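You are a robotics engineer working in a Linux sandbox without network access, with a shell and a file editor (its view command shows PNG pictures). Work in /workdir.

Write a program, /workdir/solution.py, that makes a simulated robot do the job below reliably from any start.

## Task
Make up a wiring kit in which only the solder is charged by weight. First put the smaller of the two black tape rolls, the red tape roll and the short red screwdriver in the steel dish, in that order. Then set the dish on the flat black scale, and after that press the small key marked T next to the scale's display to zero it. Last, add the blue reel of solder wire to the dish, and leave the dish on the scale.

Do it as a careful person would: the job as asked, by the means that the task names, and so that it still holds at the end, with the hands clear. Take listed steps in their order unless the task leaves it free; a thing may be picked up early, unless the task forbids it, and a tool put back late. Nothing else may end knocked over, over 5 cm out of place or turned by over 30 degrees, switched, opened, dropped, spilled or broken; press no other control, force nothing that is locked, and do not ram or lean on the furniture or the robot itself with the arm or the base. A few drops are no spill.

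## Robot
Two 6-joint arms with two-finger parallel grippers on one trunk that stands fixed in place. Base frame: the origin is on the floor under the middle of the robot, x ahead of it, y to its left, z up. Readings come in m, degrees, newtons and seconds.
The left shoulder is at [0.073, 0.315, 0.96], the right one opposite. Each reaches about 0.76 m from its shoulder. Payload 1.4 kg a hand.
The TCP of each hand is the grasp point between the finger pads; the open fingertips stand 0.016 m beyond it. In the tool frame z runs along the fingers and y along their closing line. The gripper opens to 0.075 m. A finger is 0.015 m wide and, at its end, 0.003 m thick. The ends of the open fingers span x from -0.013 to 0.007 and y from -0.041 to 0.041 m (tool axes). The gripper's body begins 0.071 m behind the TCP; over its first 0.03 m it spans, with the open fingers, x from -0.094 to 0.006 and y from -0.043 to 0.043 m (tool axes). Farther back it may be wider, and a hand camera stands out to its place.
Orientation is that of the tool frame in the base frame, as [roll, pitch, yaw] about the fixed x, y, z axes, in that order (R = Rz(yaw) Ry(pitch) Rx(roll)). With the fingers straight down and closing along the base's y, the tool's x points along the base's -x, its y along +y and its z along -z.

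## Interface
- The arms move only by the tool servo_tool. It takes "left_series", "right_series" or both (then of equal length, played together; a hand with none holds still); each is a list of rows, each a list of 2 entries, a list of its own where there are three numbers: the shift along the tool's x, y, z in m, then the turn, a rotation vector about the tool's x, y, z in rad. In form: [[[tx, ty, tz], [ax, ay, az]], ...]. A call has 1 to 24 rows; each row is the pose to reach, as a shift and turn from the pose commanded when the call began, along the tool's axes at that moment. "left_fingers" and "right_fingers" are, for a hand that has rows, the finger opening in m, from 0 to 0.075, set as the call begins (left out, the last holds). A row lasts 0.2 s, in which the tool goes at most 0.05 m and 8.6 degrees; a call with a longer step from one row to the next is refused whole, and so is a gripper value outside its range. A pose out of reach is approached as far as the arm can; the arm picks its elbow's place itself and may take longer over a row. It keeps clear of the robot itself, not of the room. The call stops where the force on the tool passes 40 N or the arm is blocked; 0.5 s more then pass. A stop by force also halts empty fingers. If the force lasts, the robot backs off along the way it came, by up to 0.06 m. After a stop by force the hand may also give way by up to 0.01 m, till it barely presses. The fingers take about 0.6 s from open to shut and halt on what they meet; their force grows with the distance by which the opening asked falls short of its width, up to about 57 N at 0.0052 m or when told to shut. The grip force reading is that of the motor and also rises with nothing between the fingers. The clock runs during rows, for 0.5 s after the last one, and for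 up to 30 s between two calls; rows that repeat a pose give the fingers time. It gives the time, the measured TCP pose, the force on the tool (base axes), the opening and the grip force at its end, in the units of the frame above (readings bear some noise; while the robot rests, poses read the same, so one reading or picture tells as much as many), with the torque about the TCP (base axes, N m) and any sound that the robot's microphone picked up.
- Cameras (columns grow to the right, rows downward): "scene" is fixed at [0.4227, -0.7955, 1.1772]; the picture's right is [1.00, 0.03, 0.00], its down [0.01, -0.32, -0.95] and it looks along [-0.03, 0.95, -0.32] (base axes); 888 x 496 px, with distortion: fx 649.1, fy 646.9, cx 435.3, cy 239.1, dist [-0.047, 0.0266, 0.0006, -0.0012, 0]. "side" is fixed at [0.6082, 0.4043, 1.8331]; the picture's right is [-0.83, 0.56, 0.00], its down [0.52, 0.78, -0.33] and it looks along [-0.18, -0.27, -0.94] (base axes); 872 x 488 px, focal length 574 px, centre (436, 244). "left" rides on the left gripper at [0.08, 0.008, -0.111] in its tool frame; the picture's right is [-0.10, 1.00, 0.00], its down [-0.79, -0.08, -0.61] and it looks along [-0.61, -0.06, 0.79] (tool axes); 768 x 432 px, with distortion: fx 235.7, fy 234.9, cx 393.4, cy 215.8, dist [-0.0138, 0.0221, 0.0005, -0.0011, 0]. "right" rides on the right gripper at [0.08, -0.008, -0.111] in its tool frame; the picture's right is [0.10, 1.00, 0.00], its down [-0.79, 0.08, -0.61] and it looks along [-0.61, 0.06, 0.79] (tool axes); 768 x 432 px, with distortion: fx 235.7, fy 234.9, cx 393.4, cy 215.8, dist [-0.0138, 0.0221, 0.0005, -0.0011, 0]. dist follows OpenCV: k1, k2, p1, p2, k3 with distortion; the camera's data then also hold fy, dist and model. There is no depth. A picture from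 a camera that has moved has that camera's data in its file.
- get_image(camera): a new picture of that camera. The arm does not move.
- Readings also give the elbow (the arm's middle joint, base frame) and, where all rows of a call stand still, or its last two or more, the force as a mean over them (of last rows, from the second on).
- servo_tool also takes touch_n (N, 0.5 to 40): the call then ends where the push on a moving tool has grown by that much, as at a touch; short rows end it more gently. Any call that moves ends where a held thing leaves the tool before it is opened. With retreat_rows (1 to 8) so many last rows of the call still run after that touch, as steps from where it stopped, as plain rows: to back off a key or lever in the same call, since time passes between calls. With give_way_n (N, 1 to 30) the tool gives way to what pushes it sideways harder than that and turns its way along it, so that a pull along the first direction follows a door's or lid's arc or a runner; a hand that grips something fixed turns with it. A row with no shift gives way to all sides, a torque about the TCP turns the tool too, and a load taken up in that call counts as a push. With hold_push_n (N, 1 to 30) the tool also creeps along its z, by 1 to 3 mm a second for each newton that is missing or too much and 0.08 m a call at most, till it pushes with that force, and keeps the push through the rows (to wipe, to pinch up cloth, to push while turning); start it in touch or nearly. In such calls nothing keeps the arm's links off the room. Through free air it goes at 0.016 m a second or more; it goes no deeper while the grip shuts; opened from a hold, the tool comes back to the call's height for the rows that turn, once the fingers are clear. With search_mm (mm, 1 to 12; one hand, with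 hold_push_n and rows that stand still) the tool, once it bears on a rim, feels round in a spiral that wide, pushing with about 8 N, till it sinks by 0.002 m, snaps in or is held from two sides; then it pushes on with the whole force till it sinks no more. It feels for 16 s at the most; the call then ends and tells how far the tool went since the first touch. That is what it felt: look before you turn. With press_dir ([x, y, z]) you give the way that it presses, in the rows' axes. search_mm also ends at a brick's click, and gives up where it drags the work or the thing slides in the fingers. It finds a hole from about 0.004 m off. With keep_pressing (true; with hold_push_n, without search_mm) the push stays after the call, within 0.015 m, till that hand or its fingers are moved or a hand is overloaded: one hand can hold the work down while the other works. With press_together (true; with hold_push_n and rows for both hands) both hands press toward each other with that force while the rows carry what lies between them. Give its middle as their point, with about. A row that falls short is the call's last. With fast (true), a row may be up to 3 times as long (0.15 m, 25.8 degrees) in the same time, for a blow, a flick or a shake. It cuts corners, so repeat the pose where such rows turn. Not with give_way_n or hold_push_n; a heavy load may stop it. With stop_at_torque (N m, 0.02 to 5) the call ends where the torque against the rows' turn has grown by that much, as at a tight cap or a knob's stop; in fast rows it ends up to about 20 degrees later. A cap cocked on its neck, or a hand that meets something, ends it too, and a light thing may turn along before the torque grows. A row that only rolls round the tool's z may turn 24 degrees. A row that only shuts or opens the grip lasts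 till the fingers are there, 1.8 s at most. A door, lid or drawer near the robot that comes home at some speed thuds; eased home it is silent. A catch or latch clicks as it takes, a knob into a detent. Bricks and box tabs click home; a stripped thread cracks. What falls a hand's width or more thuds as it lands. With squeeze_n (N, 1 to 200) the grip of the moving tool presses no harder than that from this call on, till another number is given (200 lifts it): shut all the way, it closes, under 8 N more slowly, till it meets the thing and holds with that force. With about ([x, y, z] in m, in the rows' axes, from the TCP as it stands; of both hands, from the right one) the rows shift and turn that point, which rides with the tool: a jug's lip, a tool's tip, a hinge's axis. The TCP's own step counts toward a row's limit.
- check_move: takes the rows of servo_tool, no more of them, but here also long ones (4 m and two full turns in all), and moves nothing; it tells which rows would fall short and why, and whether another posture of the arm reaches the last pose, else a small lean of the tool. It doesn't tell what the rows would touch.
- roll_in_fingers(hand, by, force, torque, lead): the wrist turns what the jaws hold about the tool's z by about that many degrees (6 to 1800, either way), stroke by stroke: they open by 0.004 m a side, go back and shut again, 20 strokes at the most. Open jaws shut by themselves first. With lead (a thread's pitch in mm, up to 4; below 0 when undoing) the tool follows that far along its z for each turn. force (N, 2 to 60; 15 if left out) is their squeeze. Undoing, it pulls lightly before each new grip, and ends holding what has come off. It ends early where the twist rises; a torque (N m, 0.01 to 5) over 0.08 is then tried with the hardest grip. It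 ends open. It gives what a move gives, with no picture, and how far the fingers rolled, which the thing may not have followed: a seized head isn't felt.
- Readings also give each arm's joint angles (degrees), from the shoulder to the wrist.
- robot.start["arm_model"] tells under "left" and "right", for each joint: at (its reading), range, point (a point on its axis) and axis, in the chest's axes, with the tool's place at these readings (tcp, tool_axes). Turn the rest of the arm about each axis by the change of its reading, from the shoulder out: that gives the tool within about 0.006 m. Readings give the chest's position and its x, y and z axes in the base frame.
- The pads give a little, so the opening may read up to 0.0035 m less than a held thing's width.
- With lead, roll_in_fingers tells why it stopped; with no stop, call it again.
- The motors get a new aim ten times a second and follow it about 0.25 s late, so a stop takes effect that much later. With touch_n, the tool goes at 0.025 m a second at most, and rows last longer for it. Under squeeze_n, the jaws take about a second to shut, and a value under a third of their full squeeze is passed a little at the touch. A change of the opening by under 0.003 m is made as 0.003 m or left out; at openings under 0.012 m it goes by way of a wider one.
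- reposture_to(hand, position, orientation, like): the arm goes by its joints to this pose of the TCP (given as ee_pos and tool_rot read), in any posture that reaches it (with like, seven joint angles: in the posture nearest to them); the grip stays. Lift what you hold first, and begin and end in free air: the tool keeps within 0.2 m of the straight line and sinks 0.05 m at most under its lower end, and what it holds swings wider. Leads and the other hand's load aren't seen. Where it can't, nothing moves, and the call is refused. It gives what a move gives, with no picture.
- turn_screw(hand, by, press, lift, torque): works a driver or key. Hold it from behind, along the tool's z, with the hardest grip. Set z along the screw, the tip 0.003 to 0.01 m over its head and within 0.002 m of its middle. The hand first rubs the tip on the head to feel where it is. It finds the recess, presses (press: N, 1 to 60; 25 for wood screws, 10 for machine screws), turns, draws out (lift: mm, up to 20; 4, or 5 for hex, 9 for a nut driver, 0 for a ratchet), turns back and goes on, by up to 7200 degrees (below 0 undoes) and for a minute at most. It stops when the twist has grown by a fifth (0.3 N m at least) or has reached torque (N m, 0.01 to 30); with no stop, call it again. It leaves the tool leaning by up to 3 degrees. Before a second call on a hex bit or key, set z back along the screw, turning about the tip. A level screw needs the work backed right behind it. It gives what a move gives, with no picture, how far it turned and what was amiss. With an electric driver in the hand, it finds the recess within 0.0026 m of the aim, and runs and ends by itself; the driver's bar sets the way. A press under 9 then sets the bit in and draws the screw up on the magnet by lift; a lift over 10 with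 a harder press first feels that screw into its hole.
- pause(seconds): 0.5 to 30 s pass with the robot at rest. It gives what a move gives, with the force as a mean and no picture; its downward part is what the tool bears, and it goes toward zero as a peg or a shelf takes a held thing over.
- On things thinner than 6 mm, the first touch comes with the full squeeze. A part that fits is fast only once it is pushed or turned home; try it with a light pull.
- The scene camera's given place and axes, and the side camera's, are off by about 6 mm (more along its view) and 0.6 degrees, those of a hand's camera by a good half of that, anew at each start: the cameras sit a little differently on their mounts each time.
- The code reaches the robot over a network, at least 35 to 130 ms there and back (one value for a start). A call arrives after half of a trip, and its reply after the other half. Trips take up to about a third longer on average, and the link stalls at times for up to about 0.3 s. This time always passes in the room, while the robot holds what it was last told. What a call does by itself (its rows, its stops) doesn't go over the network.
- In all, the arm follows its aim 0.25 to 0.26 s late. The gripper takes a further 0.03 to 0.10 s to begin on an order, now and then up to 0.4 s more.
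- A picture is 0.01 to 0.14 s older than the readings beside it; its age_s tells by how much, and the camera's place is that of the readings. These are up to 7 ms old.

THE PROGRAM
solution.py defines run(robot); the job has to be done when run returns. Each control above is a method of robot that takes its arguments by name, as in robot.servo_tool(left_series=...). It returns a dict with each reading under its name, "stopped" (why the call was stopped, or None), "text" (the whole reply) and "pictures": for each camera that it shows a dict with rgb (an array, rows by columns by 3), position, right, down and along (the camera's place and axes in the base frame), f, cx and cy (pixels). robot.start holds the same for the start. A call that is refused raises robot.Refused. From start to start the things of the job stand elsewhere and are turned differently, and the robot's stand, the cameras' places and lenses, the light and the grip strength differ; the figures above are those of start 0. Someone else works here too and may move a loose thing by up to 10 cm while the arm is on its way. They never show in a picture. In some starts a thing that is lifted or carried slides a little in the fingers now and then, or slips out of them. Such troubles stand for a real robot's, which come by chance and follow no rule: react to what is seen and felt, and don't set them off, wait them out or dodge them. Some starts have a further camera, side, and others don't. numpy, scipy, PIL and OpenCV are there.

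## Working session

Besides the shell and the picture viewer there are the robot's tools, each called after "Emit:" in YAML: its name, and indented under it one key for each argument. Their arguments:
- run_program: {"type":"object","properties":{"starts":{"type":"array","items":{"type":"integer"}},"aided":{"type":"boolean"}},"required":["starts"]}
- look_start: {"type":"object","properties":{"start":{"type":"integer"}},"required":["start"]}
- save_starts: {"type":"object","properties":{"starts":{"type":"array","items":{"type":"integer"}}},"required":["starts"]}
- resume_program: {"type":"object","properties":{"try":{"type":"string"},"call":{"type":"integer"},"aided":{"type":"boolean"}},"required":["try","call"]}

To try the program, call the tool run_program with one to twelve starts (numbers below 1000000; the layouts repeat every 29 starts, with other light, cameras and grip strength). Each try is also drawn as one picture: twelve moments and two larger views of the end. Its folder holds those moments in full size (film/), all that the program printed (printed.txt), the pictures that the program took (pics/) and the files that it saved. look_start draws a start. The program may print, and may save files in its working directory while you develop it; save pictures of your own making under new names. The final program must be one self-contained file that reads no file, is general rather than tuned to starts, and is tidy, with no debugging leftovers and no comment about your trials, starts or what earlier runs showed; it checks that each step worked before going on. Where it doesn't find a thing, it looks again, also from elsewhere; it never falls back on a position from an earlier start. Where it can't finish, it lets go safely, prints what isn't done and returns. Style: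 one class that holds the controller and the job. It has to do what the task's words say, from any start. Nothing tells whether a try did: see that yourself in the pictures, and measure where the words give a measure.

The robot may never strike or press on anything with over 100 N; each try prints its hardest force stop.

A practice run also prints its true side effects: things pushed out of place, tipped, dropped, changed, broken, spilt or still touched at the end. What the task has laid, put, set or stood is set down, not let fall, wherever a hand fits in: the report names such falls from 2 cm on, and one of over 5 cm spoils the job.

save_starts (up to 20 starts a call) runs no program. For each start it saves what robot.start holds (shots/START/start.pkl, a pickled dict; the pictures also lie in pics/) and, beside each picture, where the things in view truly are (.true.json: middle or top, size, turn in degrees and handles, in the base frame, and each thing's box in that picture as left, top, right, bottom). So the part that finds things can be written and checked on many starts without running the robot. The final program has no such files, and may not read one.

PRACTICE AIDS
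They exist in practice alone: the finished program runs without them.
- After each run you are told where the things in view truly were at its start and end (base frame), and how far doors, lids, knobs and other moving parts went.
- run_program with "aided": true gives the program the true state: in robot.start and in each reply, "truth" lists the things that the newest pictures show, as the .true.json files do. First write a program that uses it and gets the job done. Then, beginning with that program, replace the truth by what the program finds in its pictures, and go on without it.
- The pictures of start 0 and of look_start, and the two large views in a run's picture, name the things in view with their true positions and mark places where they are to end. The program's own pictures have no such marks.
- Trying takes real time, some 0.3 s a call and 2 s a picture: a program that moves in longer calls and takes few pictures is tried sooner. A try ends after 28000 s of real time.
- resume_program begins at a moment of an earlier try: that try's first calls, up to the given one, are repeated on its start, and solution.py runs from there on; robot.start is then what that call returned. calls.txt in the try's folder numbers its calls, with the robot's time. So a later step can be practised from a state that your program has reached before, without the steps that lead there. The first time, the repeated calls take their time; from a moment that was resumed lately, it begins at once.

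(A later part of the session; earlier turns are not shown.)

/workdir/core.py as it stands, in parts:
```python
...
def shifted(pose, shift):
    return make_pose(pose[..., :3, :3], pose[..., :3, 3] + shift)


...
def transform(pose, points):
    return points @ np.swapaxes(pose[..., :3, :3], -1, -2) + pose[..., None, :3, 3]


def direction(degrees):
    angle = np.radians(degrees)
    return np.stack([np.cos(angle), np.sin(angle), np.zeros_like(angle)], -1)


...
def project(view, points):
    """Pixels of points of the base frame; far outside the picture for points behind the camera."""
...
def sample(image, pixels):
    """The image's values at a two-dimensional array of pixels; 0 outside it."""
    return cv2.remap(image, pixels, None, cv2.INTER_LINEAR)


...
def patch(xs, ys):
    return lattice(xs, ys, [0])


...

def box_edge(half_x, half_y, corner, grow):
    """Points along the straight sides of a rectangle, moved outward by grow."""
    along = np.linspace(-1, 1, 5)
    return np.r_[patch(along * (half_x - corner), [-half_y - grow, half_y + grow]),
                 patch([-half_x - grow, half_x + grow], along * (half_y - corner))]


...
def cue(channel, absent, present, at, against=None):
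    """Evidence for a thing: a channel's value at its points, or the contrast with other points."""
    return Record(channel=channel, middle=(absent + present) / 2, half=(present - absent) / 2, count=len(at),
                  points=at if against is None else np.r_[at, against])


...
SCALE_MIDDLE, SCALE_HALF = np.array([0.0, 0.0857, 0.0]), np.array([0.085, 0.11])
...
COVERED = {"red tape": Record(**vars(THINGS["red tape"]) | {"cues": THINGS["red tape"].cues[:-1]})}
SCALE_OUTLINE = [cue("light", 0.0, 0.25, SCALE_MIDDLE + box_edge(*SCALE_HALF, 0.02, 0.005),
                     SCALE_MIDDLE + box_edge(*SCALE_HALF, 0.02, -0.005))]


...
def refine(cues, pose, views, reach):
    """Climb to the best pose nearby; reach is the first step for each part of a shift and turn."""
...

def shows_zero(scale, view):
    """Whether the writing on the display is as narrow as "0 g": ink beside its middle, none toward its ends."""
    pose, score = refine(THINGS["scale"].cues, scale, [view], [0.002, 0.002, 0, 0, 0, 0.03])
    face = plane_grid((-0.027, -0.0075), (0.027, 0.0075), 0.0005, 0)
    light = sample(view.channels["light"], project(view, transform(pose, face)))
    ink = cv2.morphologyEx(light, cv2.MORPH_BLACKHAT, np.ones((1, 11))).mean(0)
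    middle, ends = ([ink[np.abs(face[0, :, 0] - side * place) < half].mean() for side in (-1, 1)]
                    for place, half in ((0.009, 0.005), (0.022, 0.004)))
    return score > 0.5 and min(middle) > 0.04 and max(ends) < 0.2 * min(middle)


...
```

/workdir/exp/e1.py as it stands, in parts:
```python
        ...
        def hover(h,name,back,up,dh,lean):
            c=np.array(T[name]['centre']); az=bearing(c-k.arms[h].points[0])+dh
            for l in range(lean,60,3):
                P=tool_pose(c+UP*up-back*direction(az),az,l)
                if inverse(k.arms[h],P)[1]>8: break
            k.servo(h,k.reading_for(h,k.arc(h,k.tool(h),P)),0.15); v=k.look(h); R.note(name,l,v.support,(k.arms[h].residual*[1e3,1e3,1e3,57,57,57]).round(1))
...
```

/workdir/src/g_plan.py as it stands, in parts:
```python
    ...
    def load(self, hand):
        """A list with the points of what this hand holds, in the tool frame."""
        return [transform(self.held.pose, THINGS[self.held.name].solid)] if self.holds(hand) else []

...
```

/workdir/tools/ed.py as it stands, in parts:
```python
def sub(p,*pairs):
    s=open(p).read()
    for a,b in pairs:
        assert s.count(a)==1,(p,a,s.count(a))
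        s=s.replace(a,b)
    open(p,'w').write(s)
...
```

```bash
cd /workdir && cat src/h_job.py; cat exp/e2.py; cat build.py
```

```text
    # --------------------------------------------------------------- finding

    def seek(self):
        """Survey the bench, each time from new places, till all missing things are seen. Returns the views."""
        if self.held:
            self.put_back()
        views = []
        for variant in range(3):
            views = sorted(views + self.survey(variant), key=lambda view: view.hand)
            if self.landmarks is None:
                self.calibrate(views)
            for view in views:
                add_channels(view, self.bench)
            for name in sorted(self.missing):
                pose, score = search(THINGS[name], views, region(*WORKSPACE, self.levels(name)[:2]))
                leniency = 0 if name in self.poses else 0.05 * variant      # at first, each must be on the bench
                if score > THINGS[name].sure - leniency:
                    self.poses[name] = pose
                    self.missing.remove(name)
            if not self.missing:
                return views
        if self.clutter is None or not self.missing <= set(self.contents()):
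            raise LookupError("nowhere to be seen: " + ", ".join(sorted(self.missing)))
        print("Not on the bench, so taken to lie covered or upset in the dish:", ", ".join(sorted(self.missing)))
        self.hidden |= self.missing
        self.missing.clear()
        return views

    def take_stock(self):
        """Find the things of the job and map the rest."""
        views = self.seek()
        for name, tilt in (("dish", 0.02), ("scale", 0)):
            reach = [0.001, 0.001, 0.002, tilt, tilt, 0]
            self.poses[name] = refine(THINGS[name].cues, self.poses[name], views, reach)[0]
        self.outward = np.sign(self.poses["scale"][1, 3] - self.poses["dish"][1, 3])
        self.clutter = find_clutter(views, self.bench)
        for name, pose in self.poses.items():
            distance = KDTree(transform(pose, THINGS[name].solid)[:, :2]).query(self.clutter[:, :2])[0]
            self.clutter = self.clutter[(distance > 0.007) | (self.clutter[:, 2] > pose[2, 3] + 0.04)]

    def levels(self, name):
        """Heights at which a thing's origin may be: on the bench, or on one or two flat things."""
        return self.bench + THINGS[name].height + np.array([0, 0.016, 0.033])

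    def note_pose(self, name, pose):
        """Remember where a thing is; what it carries goes with it."""
        motion = pose @ np.linalg.inv(self.poses[name])
        carries = name == "dish" or name == "scale" and self.dish_on_scale()
        for each in {name, "dish", *self.contents()} if carries else {name}:
            self.poses[each] = motion @ self.poses[each]

    def confirm(self, name, view):
        """Whether this view shows the thing where it is thought to be; small shifts are taken over."""
        if name == "scale" and self.held:                       # the dish hides all but an edge or two
            return refine(SCALE_OUTLINE, self.poses[name], [view], [0.003, 0.003, 0, 0, 0, 0])[1] > 0.35
        pose, score = refine(THINGS[name].cues, self.poses[name], [view], [0.002, 0.002, 0, 0, 0, 0])
        needed = 0.5 if self.held else {"screwdriver": 0.3, "dish": 0.45}.get(name, 0.5)      # seen at a flat angle
        if score < needed or norm(pose[:3, 3] - self.poses[name][:3, 3]) > 0.006:
            return False
        self.note_pose(name, blend(self.poses[name], pose, 0.7))
        return True

    def look_around(self, place, radius, views):
        """Add a view of a place from a new side, taken by the hand at work or else by the nearest."""
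        hand = self.held.hand if self.held else self.nearest_hand(place)
        self.make_room(hand)
        self.travel(hand, self.viewpoint(hand, place, radius, views))
        views.append(self.look(hand))

    def find(self, name):
        """Look for a thing around its last known place from several sides, ever wider. Returns the views."""
        thing, before = THINGS[name], self.poses[name]
        views, middle, levels = [], before[:3, 3], self.levels(name)
        levels = np.r_[before[2, 3], levels[np.abs(levels - before[2, 3]) > 0.006]]
        for count in range(SIGHTS):
            self.look_around(middle, thing.radius, views)
            reach = 0.13 + 0.04 * count
            pose, score = search(thing, views, region(before[:2, 3] - reach, before[:2, 3] + reach, levels))
            if score > thing.sure:
                if count:
                    self.note_pose(name, make_pose(before[:3, :3], pose[:3, 3]) if name == "dish" else pose)
                    return views
                middle = pose[:3, 3]
        self.missing.add(name)
        raise RuntimeError(f"the {name} is not to be seen")

    def spot_in_dish(self, name, views):
        """Whether these views show a thing at its place in the dish or elsewhere in it; its pose is taken over."""
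        thing = COVERED.get(name, THINGS[name])
        pose, score = refine(thing.cues, self.poses[name], views, [0.003, 0.003, 0, 0, 0, 0.1 * (thing.turns > 1)])
        places = region([-DISH_FLOOR] * 2, [DISH_FLOOR] * 2, thing.height - DISH_DEPTH + np.array([0, 0.014]))
        places = transform(self.poses["dish"], places[norm(places[:, :2], axis=1) < DISH_FLOOR - thing.radius + 0.01])
        if name == "screwdriver":                               # the red roll's wall looks much like its handle
            places = places[np.abs(norm(places[:, :2] - self.poses["red tape"][:2, 3], axis=1) - 0.025) > 0.013]
        elsewhere = search(thing, views, places)
        if elsewhere[1] > score + (0.12 if score > thing.faint else 0):
            pose, score = elsewhere
        if score > thing.faint:
            self.poses[name] = pose
            self.missing.discard(name)
        return score > thing.faint

    def inspect_dish(self):
        """Find the dish anew, and in it all that it should hold; glare can hide a thing from one side."""
        self.target = "dish"
        views = self.find("dish")
        unseen = {name for name in self.contents() if not self.spot_in_dish(name, views)} - self.hidden
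        while unseen and len(views) < SIGHTS:
            self.look_around(self.poses["dish"][:3, 3], DISH_RIM, views)
            unseen = {name for name in unseen if not self.spot_in_dish(name, views[-2:])}
        self.missing |= unseen
        if self.missing:
            raise RuntimeError("not to be seen in the dish: " + ", ".join(sorted(self.missing)))

    # -------------------------------------------------------------- handling

    def fail(self, goal, reason):
        """Give up this goal; later plans keep away from it."""
        self.failed.append(goal)
        raise RuntimeError(reason)

    def approach(self, name, hand, goal, opening):
        """Hover over a goal at a thing and make sure that the thing is still there. Returns the corrected goal."""
        self.target, before, hover = name, self.poses[name], self.above(hand, goal, HOVER)
        self.make_room(hand)
        self.travel(hand, hover)
        if not self.held:
            self.fingers(hand, opening)
        if norm(self.settle(hand, hover, 0.003)) > 0.02:
            self.fail(goal, f"the hand is held back on its way to the {name}")
        found_again = norm(self.doubted.pop(name, np.inf) - before[:3, 3]) < 0.006      # so it is only hard to see
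        if not self.confirm(name, self.look(hand)) and not found_again:
            self.doubted[name] = before[:3, 3]
            raise RuntimeError(f"the {name} is not seen at its place")
        return self.poses[name] @ np.linalg.inv(before) @ goal

    def lower(self, hand, goal, push):
        """Come down on the goal in short steps. Returns how far above it the tool was held up."""
        for height in (0.028, 0.012):
            self.settle(hand, self.above(hand, goal, height), 0.002, push)
        return -self.settle(hand, goal, push=push)[2]

    def rise(self, hand):
        """Take up the weight of what the hand holds, then go up."""
        way = np.array([self.above(hand, self.tool(hand), height) for height in (0, HOVER + 0.005)])
        self.servo(hand, self.command_for(hand, way), 0.07 if self.has("dish") else 0.04)

    def pick(self, name, plan):
        """Take a thing and lift it, unless it is in the hand already."""
        if self.has(name):
            return
        if self.held:
            self.put_back()
        hand, goal, opening = plan()
        goal = self.approach(name, hand, goal, opening)
        self.zeroed &= name == "reel" or "reel" in self.contents()
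        if self.lower(hand, goal, FIRM) > 0.007:
            self.fail(goal, f"the fingers meet something on the way to the {name}")
        width = 0.009 if name == "dish" else 2 * THINGS[name].radius
        gaps = np.linspace(width + 0.0035, width - 0.006, 4)    # by and by, so that nothing is jolted
        for gap in (*gaps[gaps > 0.005], 0, 0):                 # the jaws leave out small steps, and may start late
            self.fingers(hand, gap)
        firm = self.reply[hand + "_gripper_force"] > GRIP_FORCE
        if not (firm and max(width - 0.008, EMPTY) < self.gap(hand) < width + 0.0005):
            self.fingers(hand, opening)
            self.fail(goal, f"the fingers do not hold the {name} as they should")
        grip = np.linalg.inv(self.tool(hand)) @ self.poses[name]
        grip[1, 3] *= name == "dish"
        self.held = Record(name=name, hand=hand, pose=grip, weight=THINGS[name].weight, troubled=False)
        self.rise(hand)
        self.check_grip()

    def check_grip(self):
        if self.gap(self.held.hand) < EMPTY:
            raise RuntimeError(f"the {self.held.name} has slipped out")

    def set_down(self, hand, goal, opening, allowance):
        """Lower the held thing till it rests, at most so far above the goal; let it take its weight and leave it."""
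        self.check_grip()
        name = self.held.name
        if self.lower(hand, shifted(goal, -0.002 * UP), FIRM if name == "dish" else GENTLE) > allowance:
            self.fail(goal, f"the {name} meets something on its way down")
        self.note_pose(name, goal @ self.held.pose)
        self.held = None
        self.servo(hand, [self.command_for(hand, self.tool(hand))], 0.03)
        self.fingers(hand, opening)
        self.rise(hand)
        self.fingers(hand, OPEN)

    def put_back(self):
        """Set the held thing down where it was taken."""
        hand, goal, opening = self.plan_release(self.poses[self.held.name])
        self.travel(hand, shifted(goal, HOVER * UP))
        self.set_down(hand, goal, opening, np.inf)

    def recover(self):
        """After a mishap: get the hand clear, and look again for what it has lost or was heading for."""
        hand, name = self.active, self.target
        if self.clutter is None:
            return
        if self.held and self.gap(hand) < EMPTY:
            name = self.held.name
            below = (self.tool(hand) @ self.held.pose)[:3, 3] - self.poses[name][:3, 3]
            self.note_pose(name, shifted(self.poses[name], below * [1, 1, 0]))
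            self.held = None
        if not self.held and self.gap(hand) > EMPTY:
            self.fingers(hand, self.gap(hand) + 0.01)
        if self.tool(hand)[2, 3] < self.bench + 0.1:
            self.rise(hand)
        if not self.held:
            self.fingers(hand, OPEN)
        elif self.held.troubled or self.has("dish"):            # the dish would hide too much from the camera
            self.put_back()
        else:
            self.held.troubled = True
        if name in self.missing or self.has(name):
            return
        if name == "dish":
            self.inspect_dish()
        else:
            self.find(name)

    # --------------------------------------------------------------- the job

    def put_in_dish(self, name):
        self.pick(name, partial(self.plan_grasp, name))
        hand, goal, opening = self.plan_release(self.seats_in_dish(name))
        self.set_down(hand, self.approach("dish", hand, goal, opening), opening, 0.024)
        self.inspect_dish()

    def move_dish(self):
        self.pick("dish", self.plan_pinch)
        hand, goal, opening = self.plan_release(self.seats_on_scale(), "scale")
        self.set_down(hand, self.approach("scale", hand, goal, opening), opening, 0.05)
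        self.inspect_dish()
        if not self.dish_on_scale():
            raise RuntimeError("the dish does not stand on the scale")

    def zero_scale(self):
        hand, goal = self.plan_press()
        goal = self.approach("scale", hand, goal, 0)
        self.lower(hand, shifted(goal, 0.004 * UP), FIRM)
        self.settle(hand, shifted(goal, -0.008 * UP))
        if self.reply[hand + "_contact_force"][2] < KEY_FORCE:
            self.settle(hand, shifted(goal, -0.008 * UP), push=1.5 * FIRM)
        self.rise(hand)
        self.fingers(hand, OPEN)
        views = []
        while not self.zeroed:
            if len(views) == 3:
                self.fail(goal, "the display does not show zero")
            self.look_around(self.poses["scale"][:3, 3], 0.03, views)
            self.zeroed = shows_zero(self.poses["scale"], views[-1])
        self.inspect_dish()

    def undone(self):
        """The steps that are still to do, in their order."""
        mapped = self.clutter is not None
        inside = self.contents() if mapped else []
        steps = {} if mapped else {"survey the bench": self.take_stock}
        if self.missing:
            steps["find the " + ", ".join(sorted(self.missing))] = self.seek
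        steps |= {f"put the {name} in the dish": partial(self.put_in_dish, name) for name in KIT if name not in inside}
        if not mapped or not self.dish_on_scale():
            steps["set the dish on the scale"] = self.move_dish
        if not self.zeroed:
            steps["zero the scale"] = self.zero_scale
        if "reel" not in inside:
            steps["add the solder reel to the dish"] = partial(self.put_in_dish, "reel")
        return steps

    def attempt(self, action):
        """Whether an action ran through; if not, say why."""
        try:
            action()
        except (RuntimeError, LookupError, ValueError, cv2.error, self.robot.Refused) as mishap:
            print("Mishap:", mishap)
            self.mishaps += MISHAPS if isinstance(mishap, LookupError) else 1
            return False
        return True

    def work(self):
        """Do the first step that is still to do, over and over; then leave the hands empty and clear."""
        while self.undone() and self.mishaps < MISHAPS:
            if not self.attempt(next(iter(self.undone().values()))):
                self.attempt(self.recover)
        if self.held:
            self.attempt(self.put_back)
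        for hand in HANDS:
            self.attempt(partial(self.park, hand))
        print("Not done: " + "; ".join(self.undone()) if self.undone() else "The wiring kit is made up.")


def run(robot):
    WiringKit(robot).work()
from tracer import traced
def run(robot):
    traced(globals(),robot,Recorder,lambda k:k.work())
"""build.py [experiment.py]: solution.py = parts (+ recorder and experiment)"""
import sys, glob
src=''.join(open(f).read() for f in sorted(glob.glob('/workdir/src/*.py')))
open('/workdir/core.py','w').write(src)
if len(sys.argv)>1:
    if sys.argv[1]=='-': sys.exit()
    src+='\n\nimport sys; sys.path.insert(0,"/workdir/tools")\nfrom hook import Recorder\n'+open(sys.argv[1]).read()
open('/workdir/solution.py','w').write(src)
```

```bash
cd /workdir && cat /tmp/q.py; ls /tmp/hover.pkl; ls -d runs/* 2>/dev/null | tail -5; ls
```

```text
import sys; sys.path[:0]=['/workdir/tools']
from dev import *
np.set_printoptions(precision=2)
V=[v for v in pickle.load(open('/tmp/hover.pkl','rb')) if v.run!='023_start75']
def edge(g,n=21):
    a=np.linspace(-1,1,n); hx,hy=SCALE_HALF
    return SCALE_MIDDLE+np.r_[patch(a*(hx-.012),[-hy-g,hy+g]),patch([-hx-g,hx+g],a*(hy-.012))]
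def feats(v,pose,gi,go,th):
    px=project(v,transform(pose,np.stack([edge(-gi),edge(go)])))
    L=sample(v.channels['light'],px); ok=(sample(v.clear,px)>.99)
    both=ok.all(0)
    return ((L[1]-L[0])[both]>th).mean() if both.any() else 0,(L[0][ok[0]]<0.6).mean() if ok[0].any() else 0,both.sum()
rnd=np.random.default_rng(0)
for gi,go,th in((.008,.008,.1),(.01,.012,.1),(.012,.016,.1),(.012,.016,.06)):
    T=np.array([feats(v,v.poses['scale'],gi,go,th) for v in V])
    print(gi,go,th,'\n contrast',np.sort(T[:,0])[:12],'\n dark',np.sort(T[:,1])[:12],'n',np.sort(T[:,2])[:6])
    for d in(.02,.035,.06,.1):
        F=np.array([feats(v,shifted(v.poses['scale'],d*direction(a)),gi,go,th) for v in V for a in np.arange(0,360,30.)])
        print('   d',d,*[f'c>{c},k>{k}: {((F[:,0]>c)&(F[:,1]>k)).mean():.2f} (true {((T[:,0]>c)&(T[:,1]>k)).mean():.2f})' for c,k in((.3,.8),(.4,.85),(.5,.9))])
for d in(.02,.035,.06,.1):
    print('old',d,np.mean([refine(SCALE_OUTLINE,shifted(v.poses['scale'],d*direction(a)),[v],[.003,.003,0,0,0,0])[1]>.35 for v in V[::2] for a in np.arange(0,360,60.)]))
/tmp/hover.pkl
runs/032_start109
runs/032_start110
runs/032_start111
runs/032_start112
runs/032_start129
build.py
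core.py
events.pkl
exp
pics
runs
shots
solution.py
src
start0
tools
view
```

```bash
cd /workdir && python3 build.py - && cat > /tmp/q2.py <<'EOF'
import sys; sys.path[:0]=['/workdir/tools']
from dev import *
np.set_printoptions(precision=2,linewidth=150)
V=[v for v in pickle.load(open('/tmp/hover.pkl','rb')) if v.run!='023_start75']
def edge(g,n=21):
    a=np.linspace(-1,1,n); hx,hy=SCALE_HALF
    return SCALE_MIDDLE+np.r_[patch(a*(hx-.012),[-hy-g,hy+g]),patch([-hx-g,hx+g],a*(hy-.012))]
def feats(v,pose,gi,go,th):
    px=project(v,transform(pose,np.stack([edge(-gi),edge(go)])))
    L=sample(v.channels['light'],px); ok=(sample(v.clear,px)>.99)
    both=ok.all(0)
    return ((L[1]-L[0])[both]>th).mean() if both.any() else 0
for gi,go,th in((.008,.008,.1),(.008,.008,.15)):
    T=np.array([feats(v,v.poses['scale'],gi,go,th) for v in V])
    print(gi,go,th,np.sort(T)[:12])
    for d in(.02,.035,.06,.1):
        F=np.array([feats(v,shifted(v.poses['scale'],d*direction(a)),gi,go,th) for v in V for a in np.arange(0,360,30.)])
        print('   d',d,*[f'c>{c}: {(F>c).mean():.2f} (true {(T>c).mean():.2f})' for c in(.2,.3,.4)])
S=np.array([refine(SCALE_OUTLINE,v.poses['scale'],[v],[.003,.003,0,0,0,0])[1] for v in V]); print('old true',np.sort(S)[:14])
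for d in(.02,.035,.06,.1):
    F=np.array([refine(SCALE_OUTLINE,shifted(v.poses['scale'],d*direction(a)),[v],[.003,.003,0,0,0,0])[1] for v in V[::2] for a in np.arange(0,360,60.)])
    print('old',d,[(t,round((F>t).mean(),2)) for t in (.25,.3,.35)])
# as a cue with dense points
for g in (.005,.008):
  C=[cue('light',0.0,0.2,edge(g),edge(-g))]
  S=np.array([refine(C,v.poses['scale'],[v],[.002,.002,0,0,0,0])[1] for v in V]); print('dense',g,'true',np.sort(S)[:14])
  for d in(.02,.035,.06,.1):
    F=np.array([refine(C,shifted(v.poses['scale'],d*direction(a)),[v],[.002,.002,0,0,0,0])[1] for v in V[::2] for a in np.arange(0,360,60.)])
    print('  ',d,[(t,round((F>t).mean(),2)) for t in (.25,.3,.35,.4)])
EOF
python3 /tmp/q2.py
```

```text
0.008 0.008 0.1 [0.24 0.35 0.4  0.41 0.41 0.45 0.56 0.56 0.58 0.59 0.64 0.65]
   d 0.02 c>0.2: 0.57 (true 1.00) c>0.3: 0.41 (true 0.97) c>0.4: 0.26 (true 0.92)
   d 0.035 c>0.2: 0.44 (true 1.00) c>0.3: 0.31 (true 0.97) c>0.4: 0.18 (true 0.92)
   d 0.06 c>0.2: 0.30 (true 1.00) c>0.3: 0.19 (true 0.97) c>0.4: 0.10 (true 0.92)
   d 0.1 c>0.2: 0.22 (true 1.00) c>0.3: 0.12 (true 0.97) c>0.4: 0.05 (true 0.92)
0.008 0.008 0.15 [0.2  0.29 0.35 0.36 0.37 0.45 0.5  0.52 0.56 0.58 0.59 0.6 ]
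   d 0.02 c>0.2: 0.48 (true 0.97) c>0.3: 0.31 (true 0.94) c>0.4: 0.20 (true 0.86)
   d 0.035 c>0.2: 0.35 (true 0.97) c>0.3: 0.23 (true 0.94) c>0.4: 0.13 (true 0.86)
   d 0.06 c>0.2: 0.21 (true 0.97) c>0.3: 0.11 (true 0.94) c>0.4: 0.06 (true 0.86)
   d 0.1 c>0.2: 0.13 (true 0.97) c>0.3: 0.06 (true 0.94) c>0.4: 0.03 (true 0.86)
old true [0.13 0.23 0.29 0.29 0.3  0.32 0.32 0.33 0.37 0.38 0.4  0.4  0.41 0.41]
old 0.02 [(0.25, np.float64(0.62)), (0.3, np.float64(0.5)), (0.35, np.float64(0.39))]
old 0.035 [(0.25, np.float64(0.43)), (0.3, np.float64(0.34)), (0.35, np.float64(0.21))]
old 0.06 [(0.25, np.float64(0.31)), (0.3, np.float64(0.19)), (0.35, np.float64(0.11))]
old 0.1 [(0.25, np.float64(0.31)), (0.3, np.float64(0.16)), (0.35, np.float64(0.1))]
dense 0.005 true [0.13 0.26 0.26 0.27 0.28 0.31 0.33 0.33 0.34 0.36 0.37 0.39 0.39 0.41]
   0.02 [(0.25, np.float64(0.54)), (0.3, np.float64(0.44)), (0.35, np.float64(0.28)), (0.4, np.float64(0.2))]
   0.035 [(0.25, np.float64(0.34)), (0.3, np.float64(0.19)), (0.35, np.float64(0.16)), (0.4, np.float64(0.12))]
   0.06 [(0.25, np.float64(0.22)), (0.3, np.float64(0.14)), (0.35, np.float64(0.08)), (0.4, np.float64(0.05))]
   0.1 [(0.25, np.float64(0.16)), (0.3, np.float64(0.08)), (0.35, np.float64(0.03)), (0.4, np.float64(0.01))]
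dense 0.008 true [0.13 0.24 0.24 0.26 0.32 0.34 0.35 0.36 0.36 0.37 0.37 0.37 0.38 0.41]
   0.02 [(0.25, np.float64(0.64)), (0.3, np.float64(0.56)), (0.35, np.float64(0.43)), (0.4, np.float64(0.29))]
   0.035 [(0.25, np.float64(0.43)), (0.3, np.float64(0.3)), (0.35, np.float64(0.19)), (0.4, np.float64(0.16))]
   0.06 [(0.25, np.float64(0.3)), (0.3, np.float64(0.18)), (0.35, np.float64(0.12)), (0.4, np.float64(0.06))]
   0.1 [(0.25, np.float64(0.23)), (0.3, np.float64(0.17)), (0.35, np.float64(0.06)), (0.4, np.float64(0.03))]
```

```bash
cd /workdir && cat > /tmp/e.py <<'EOF'
import sys; sys.path.insert(0,'/workdir/tools')
from ed import *
sub('/workdir/src/c_things.py',
('''def box_edge(half_x, half_y, corner, grow):
    """Points along the straight sides of a rectangle, moved outward by grow."""
    along = np.linspace(-1, 1, 5)''','''def box_edge(half_x, half_y, corner, grow, count=5):
    """Points along the straight sides of a rectangle, moved outward by grow."""
    along = np.linspace(-1, 1, count)'''),
('''SCALE_OUTLINE = [cue("light", 0.0, 0.25, SCALE_MIDDLE + box_edge(*SCALE_HALF, 0.02, 0.005),
                     SCALE_MIDDLE + box_edge(*SCALE_HALF, 0.02, -0.005))]
''',''),
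('''def shows_zero(scale, view):''','''def shows_edge(scale, view):
    """Whether the scale is darker than the bench beside it along a fair share of its edge, as far as that is in view."""
    edges = SCALE_MIDDLE + np.array([box_edge(*SCALE_HALF, 0.012, grow, 21) for grow in (-0.008, 0.008)])
    pixels = project(view, transform(scale, edges))
    inside, outside = sample(view.channels["light"], pixels)
    clear = (sample(view.clear, pixels) > 0.99).all(0)
    return (outside - inside > 0.15)[clear].sum() > 0.3 * clear.sum()


def shows_zero(scale, view):'''))
sub('/workdir/src/h_job.py',
('''            return refine(SCALE_OUTLINE, self.poses[name], [view], [0.003, 0.003, 0, 0, 0, 0])[1] > 0.35''',
'''            return shows_edge(self.poses[name], view)'''))
sub('/workdir/src/c_things.py',
('''"""Whether the scale is darker than the bench beside it along a fair share of its edge, as far as that is in view."""''',
 '''"""Whether the scale is darker than the bench beside it along a fair share of the edge that is in view."""'''))
EOF
python3 /tmp/e.py && python3 build.py - && awk 'length>120' core.py && cat > /tmp/q3.py <<'EOF'
import sys; sys.path[:0]=['/workdir/tools']
from dev import *
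V=[v for v in pickle.load(open('/tmp/hover.pkl','rb')) if v.run!='023_start75']
print(np.mean([shows_edge(v.poses['scale'],v) for v in V]))
EOF
python3 /tmp/q3.py; cp tools/dry.py /tmp/dry.py && bash tools/dry.sh 022_start86 2>&1 | tail -5; grep -n "SCALE_OUTLINE" -r tools exp | head; python3 build.py exp/e2.py
```

```text
0.9444444444444444

KeyError: 'SCALE_OUTLINE'tools/tracer.py:48:    names[id(G['SCALE_OUTLINE'])]='outline'; names[id(G['COVERED']['red tape'].cues)]='red covered'grep: tools/__pycache__/tracer.cpython-313.pyc: binary file matches
```

```bash
cd /workdir && cat tools/tracer.py; cat tools/dry.sh
```

```text
# development only: logs the steps of the job
import numpy as np, pickle, time, sys, traceback
def install(K,R,G):
    """wrap methods of class K with logging to recorder R; G: globals of the solution"""
    looks=[]; depth=[0]
    def fp(p):
        z=p[:3,2]; h=G['bearing'](p[:3,1])-90
        return f'({p[0,3]:.4f},{p[1,3]:.4f},{p[2,3]:.4f} h{G["wrapped"](h):.0f} lean{np.degrees(np.arcsin(np.clip(z@G["direction"](h),-1,1))):.0f} tilt{-np.degrees(np.arcsin(np.clip(z@G["direction"](h+90),-1,1))):.0f})'
    def f(a):
        if isinstance(a,np.ndarray):
            if a.shape==(4,4): return fp(a) if a[2,2]<0 else f'[{a[0,3]:.4f},{a[1,3]:.4f},{a[2,3]:.4f} y{G["bearing"](a[:3,0]):.0f} t{np.degrees(a[0,2]):.0f},{np.degrees(a[1,2]):.0f}]'
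            return str((a*1000).round(1)) if a.size<=6 else f'<{a.shape}>'
        if isinstance(a,(tuple,)): return ' '.join(f(x) for x in a)
        if isinstance(a,list): return f'<{len(a)}>'
        if isinstance(a,(float,np.floating)): return f'{a:.4f}'
        if isinstance(a,(str,bool,int,np.bool_)): return str(a)
        return ''
    def wrap(name,extra=None,before=False):
        if not hasattr(K,name): return
        g=getattr(K,name)
        def w(s,*a,**k):
            if before: R.note(' '*depth[0]+'>'+name,f(a))
            depth[0]+=1; n=len(R.log)
            try: r=g(s,*a,**k)
            except RuntimeError as e:
                R.note(' '*depth[0]+name,'RAISED',e); raise
            finally: depth[0]-=1
            if not before or extra: R.note(' '*depth[0]+name,f(a),'->',f(r),extra(s,a,r,len(R.log)-n) if extra else '')
            return r
        setattr(K,name,w)
    def lag(s,a,r,n):
        h=a[0]; return f'n={n} lag={f(G["difference"](s.arms[h].command,s.reading(h))[:3])} F={s.reply[h+"_contact_force"]}'
    def look(s,a,r,n):
        d={k:v for k,v in vars(r).items() if k not in('rgb','channels','clear')}
        d.update(call=len(R.log)-1,gap=s.gap(a[0]),load=s.load(a[0]),held=s.held,poses=dict(s.poses),truth=dict(R.truth),errors=s.arms[a[0]].errors,tool=s.tool(a[0]),bench=s.bench,index=sum(1 for x in R.log if x[0]=='get_image'))
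        if s.held: d['held']=G['Record'](**vars(s.held))
        looks.append(d); return f'#{len(looks)-1} q3={np.degrees(r.angles[2]):.0f} res={(s.arms[a[0]].residual*[1e3,1e3,1e3,57,57,57]).round(1)}'
    def stock(s,a,r,n):
        for n,p in s.poses.items(): R.note('  ',n,f(p))
        pickle.dump(dict(poses=s.poses,clutter=s.clutter,bench=s.bench,landmarks=s.landmarks,errors={h:s.arms[h].errors for h in s.arms},outward=s.outward),open('stock.pkl','wb'))
        return f'bench {s.bench:.4f}'
    for n in 'put_in_dish move_dish zero_scale pick set_down approach recover put_back inspect_dish'.split(): wrap(n,before=True)
    for n in 'plan_grasp plan_pinch plan_release plan_press lower confirm'.split(): wrap(n)
    wrap('travel',lambda s,a,r,n:f'n={n} off={f(G["difference"](s.tool(a[0]),a[1])[:3])}')
    wrap('settle',lag); wrap('look',look); wrap('take_stock',stock); wrap('fingers',lambda s,a,r,n:f'gap {s.gap(a[0])} {s.reply[a[0]+"_gripper_force"]}')
    wrap('find',lambda s,a,r,n:f(s.poses[a[0]]),True); wrap('measure_grip',lambda s,a,r,n:f(s.tool(s.held.hand)@s.held.pose) if s.held else 'lost')
    names={id(t.cues):n for n,t in G['THINGS'].items()}
    names[id(G['SCALE_OUTLINE'])]='outline'; names[id(G['COVERED']['red tape'].cues)]='red covered'
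    inside=[0]
    def wrapf(name):
        g=G[name]
        def w(*a):
            inside[0]+=1; r=g(*a); inside[0]-=1
            if not inside[0]:
                cues=a[0].cues if name=='search' else a[0]
                R.note(' '*depth[0]+name,names.get(id(cues),'?'),f(r[0]),f'{r[1]:.2f}',(f'shift {f(r[0][:3,3]-a[1][:3,3])}' if name=='refine' else f'views {len(a[1])}'))
            return r
        G[name]=w
    wrapf('search'); wrapf('refine'); G['print']=lambda *a:(print(*a),R.note('PRINT',*a))
    return looks
def traced(G,robot,Recorder,body):
    R=Recorder(robot); K=G['WiringKit']; looks=install(K,R,G)
    try: body(K(R))
    except Exception: R.note(traceback.format_exc()); print(traceback.format_exc()[-300:])
    finally: R.save(); pickle.dump(looks,open('looks.pkl','wb'))
python3 /tmp/dry.py runs/$1 2>&1 | grep  'plan\|REACH\|PRINT\|Err\|look' | sed 's/ \+/ /g; s/res=.*//; s/0\.\([0-9]\{3\}\)[0-9]/.\1/g'| cut -c1-150 | awk '/look/{printf " %s",$6; next}{printf "\n%s",$0}'
```

```bash
cd /workdir && sed -i "s/names\[id(G\['SCALE_OUTLINE'\])\]='outline'; //" tools/tracer.py && python3 build.py - && bash tools/dry.sh 022_start86 2>&1 | tail -8; python3 build.py exp/e2.py
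```

```text
13s plan_grasp screwdriver -> left (.639,.293,.786 h3 lean27 tilt5) .047  q3=43
13s plan_release <(6, 4, 4)> -> left (.354,.360,.818 h-41 lean27 tilt5) .032  q3=123 q3=129 q3=106
16s plan_pinch -> left (.296,.317,.793 h89 lean32 tilt17) .030  q3=157
17s plan_release <(6, 36, 4, 4)> scale -> left (.346,-.155,.813 h40 lean30 tilt17) .030  q3=61 q3=92 q3=84
20s plan_press -> right (.473,-.121,.799 h45 lean0 tilt-0)  q3=52 q3=82 q3=92 q3=84
24s plan_grasp reel -> right (.353,-.005,.783 h-60 lean8 tilt-0) .072  q3=89
25s plan_release <(36, 4, 4)> -> right (.354,-.211,.816 h5 lean8 tilt0) .057  q3=114 q3=92 q3=84
27s PRINT The wiring kit is made up.
```

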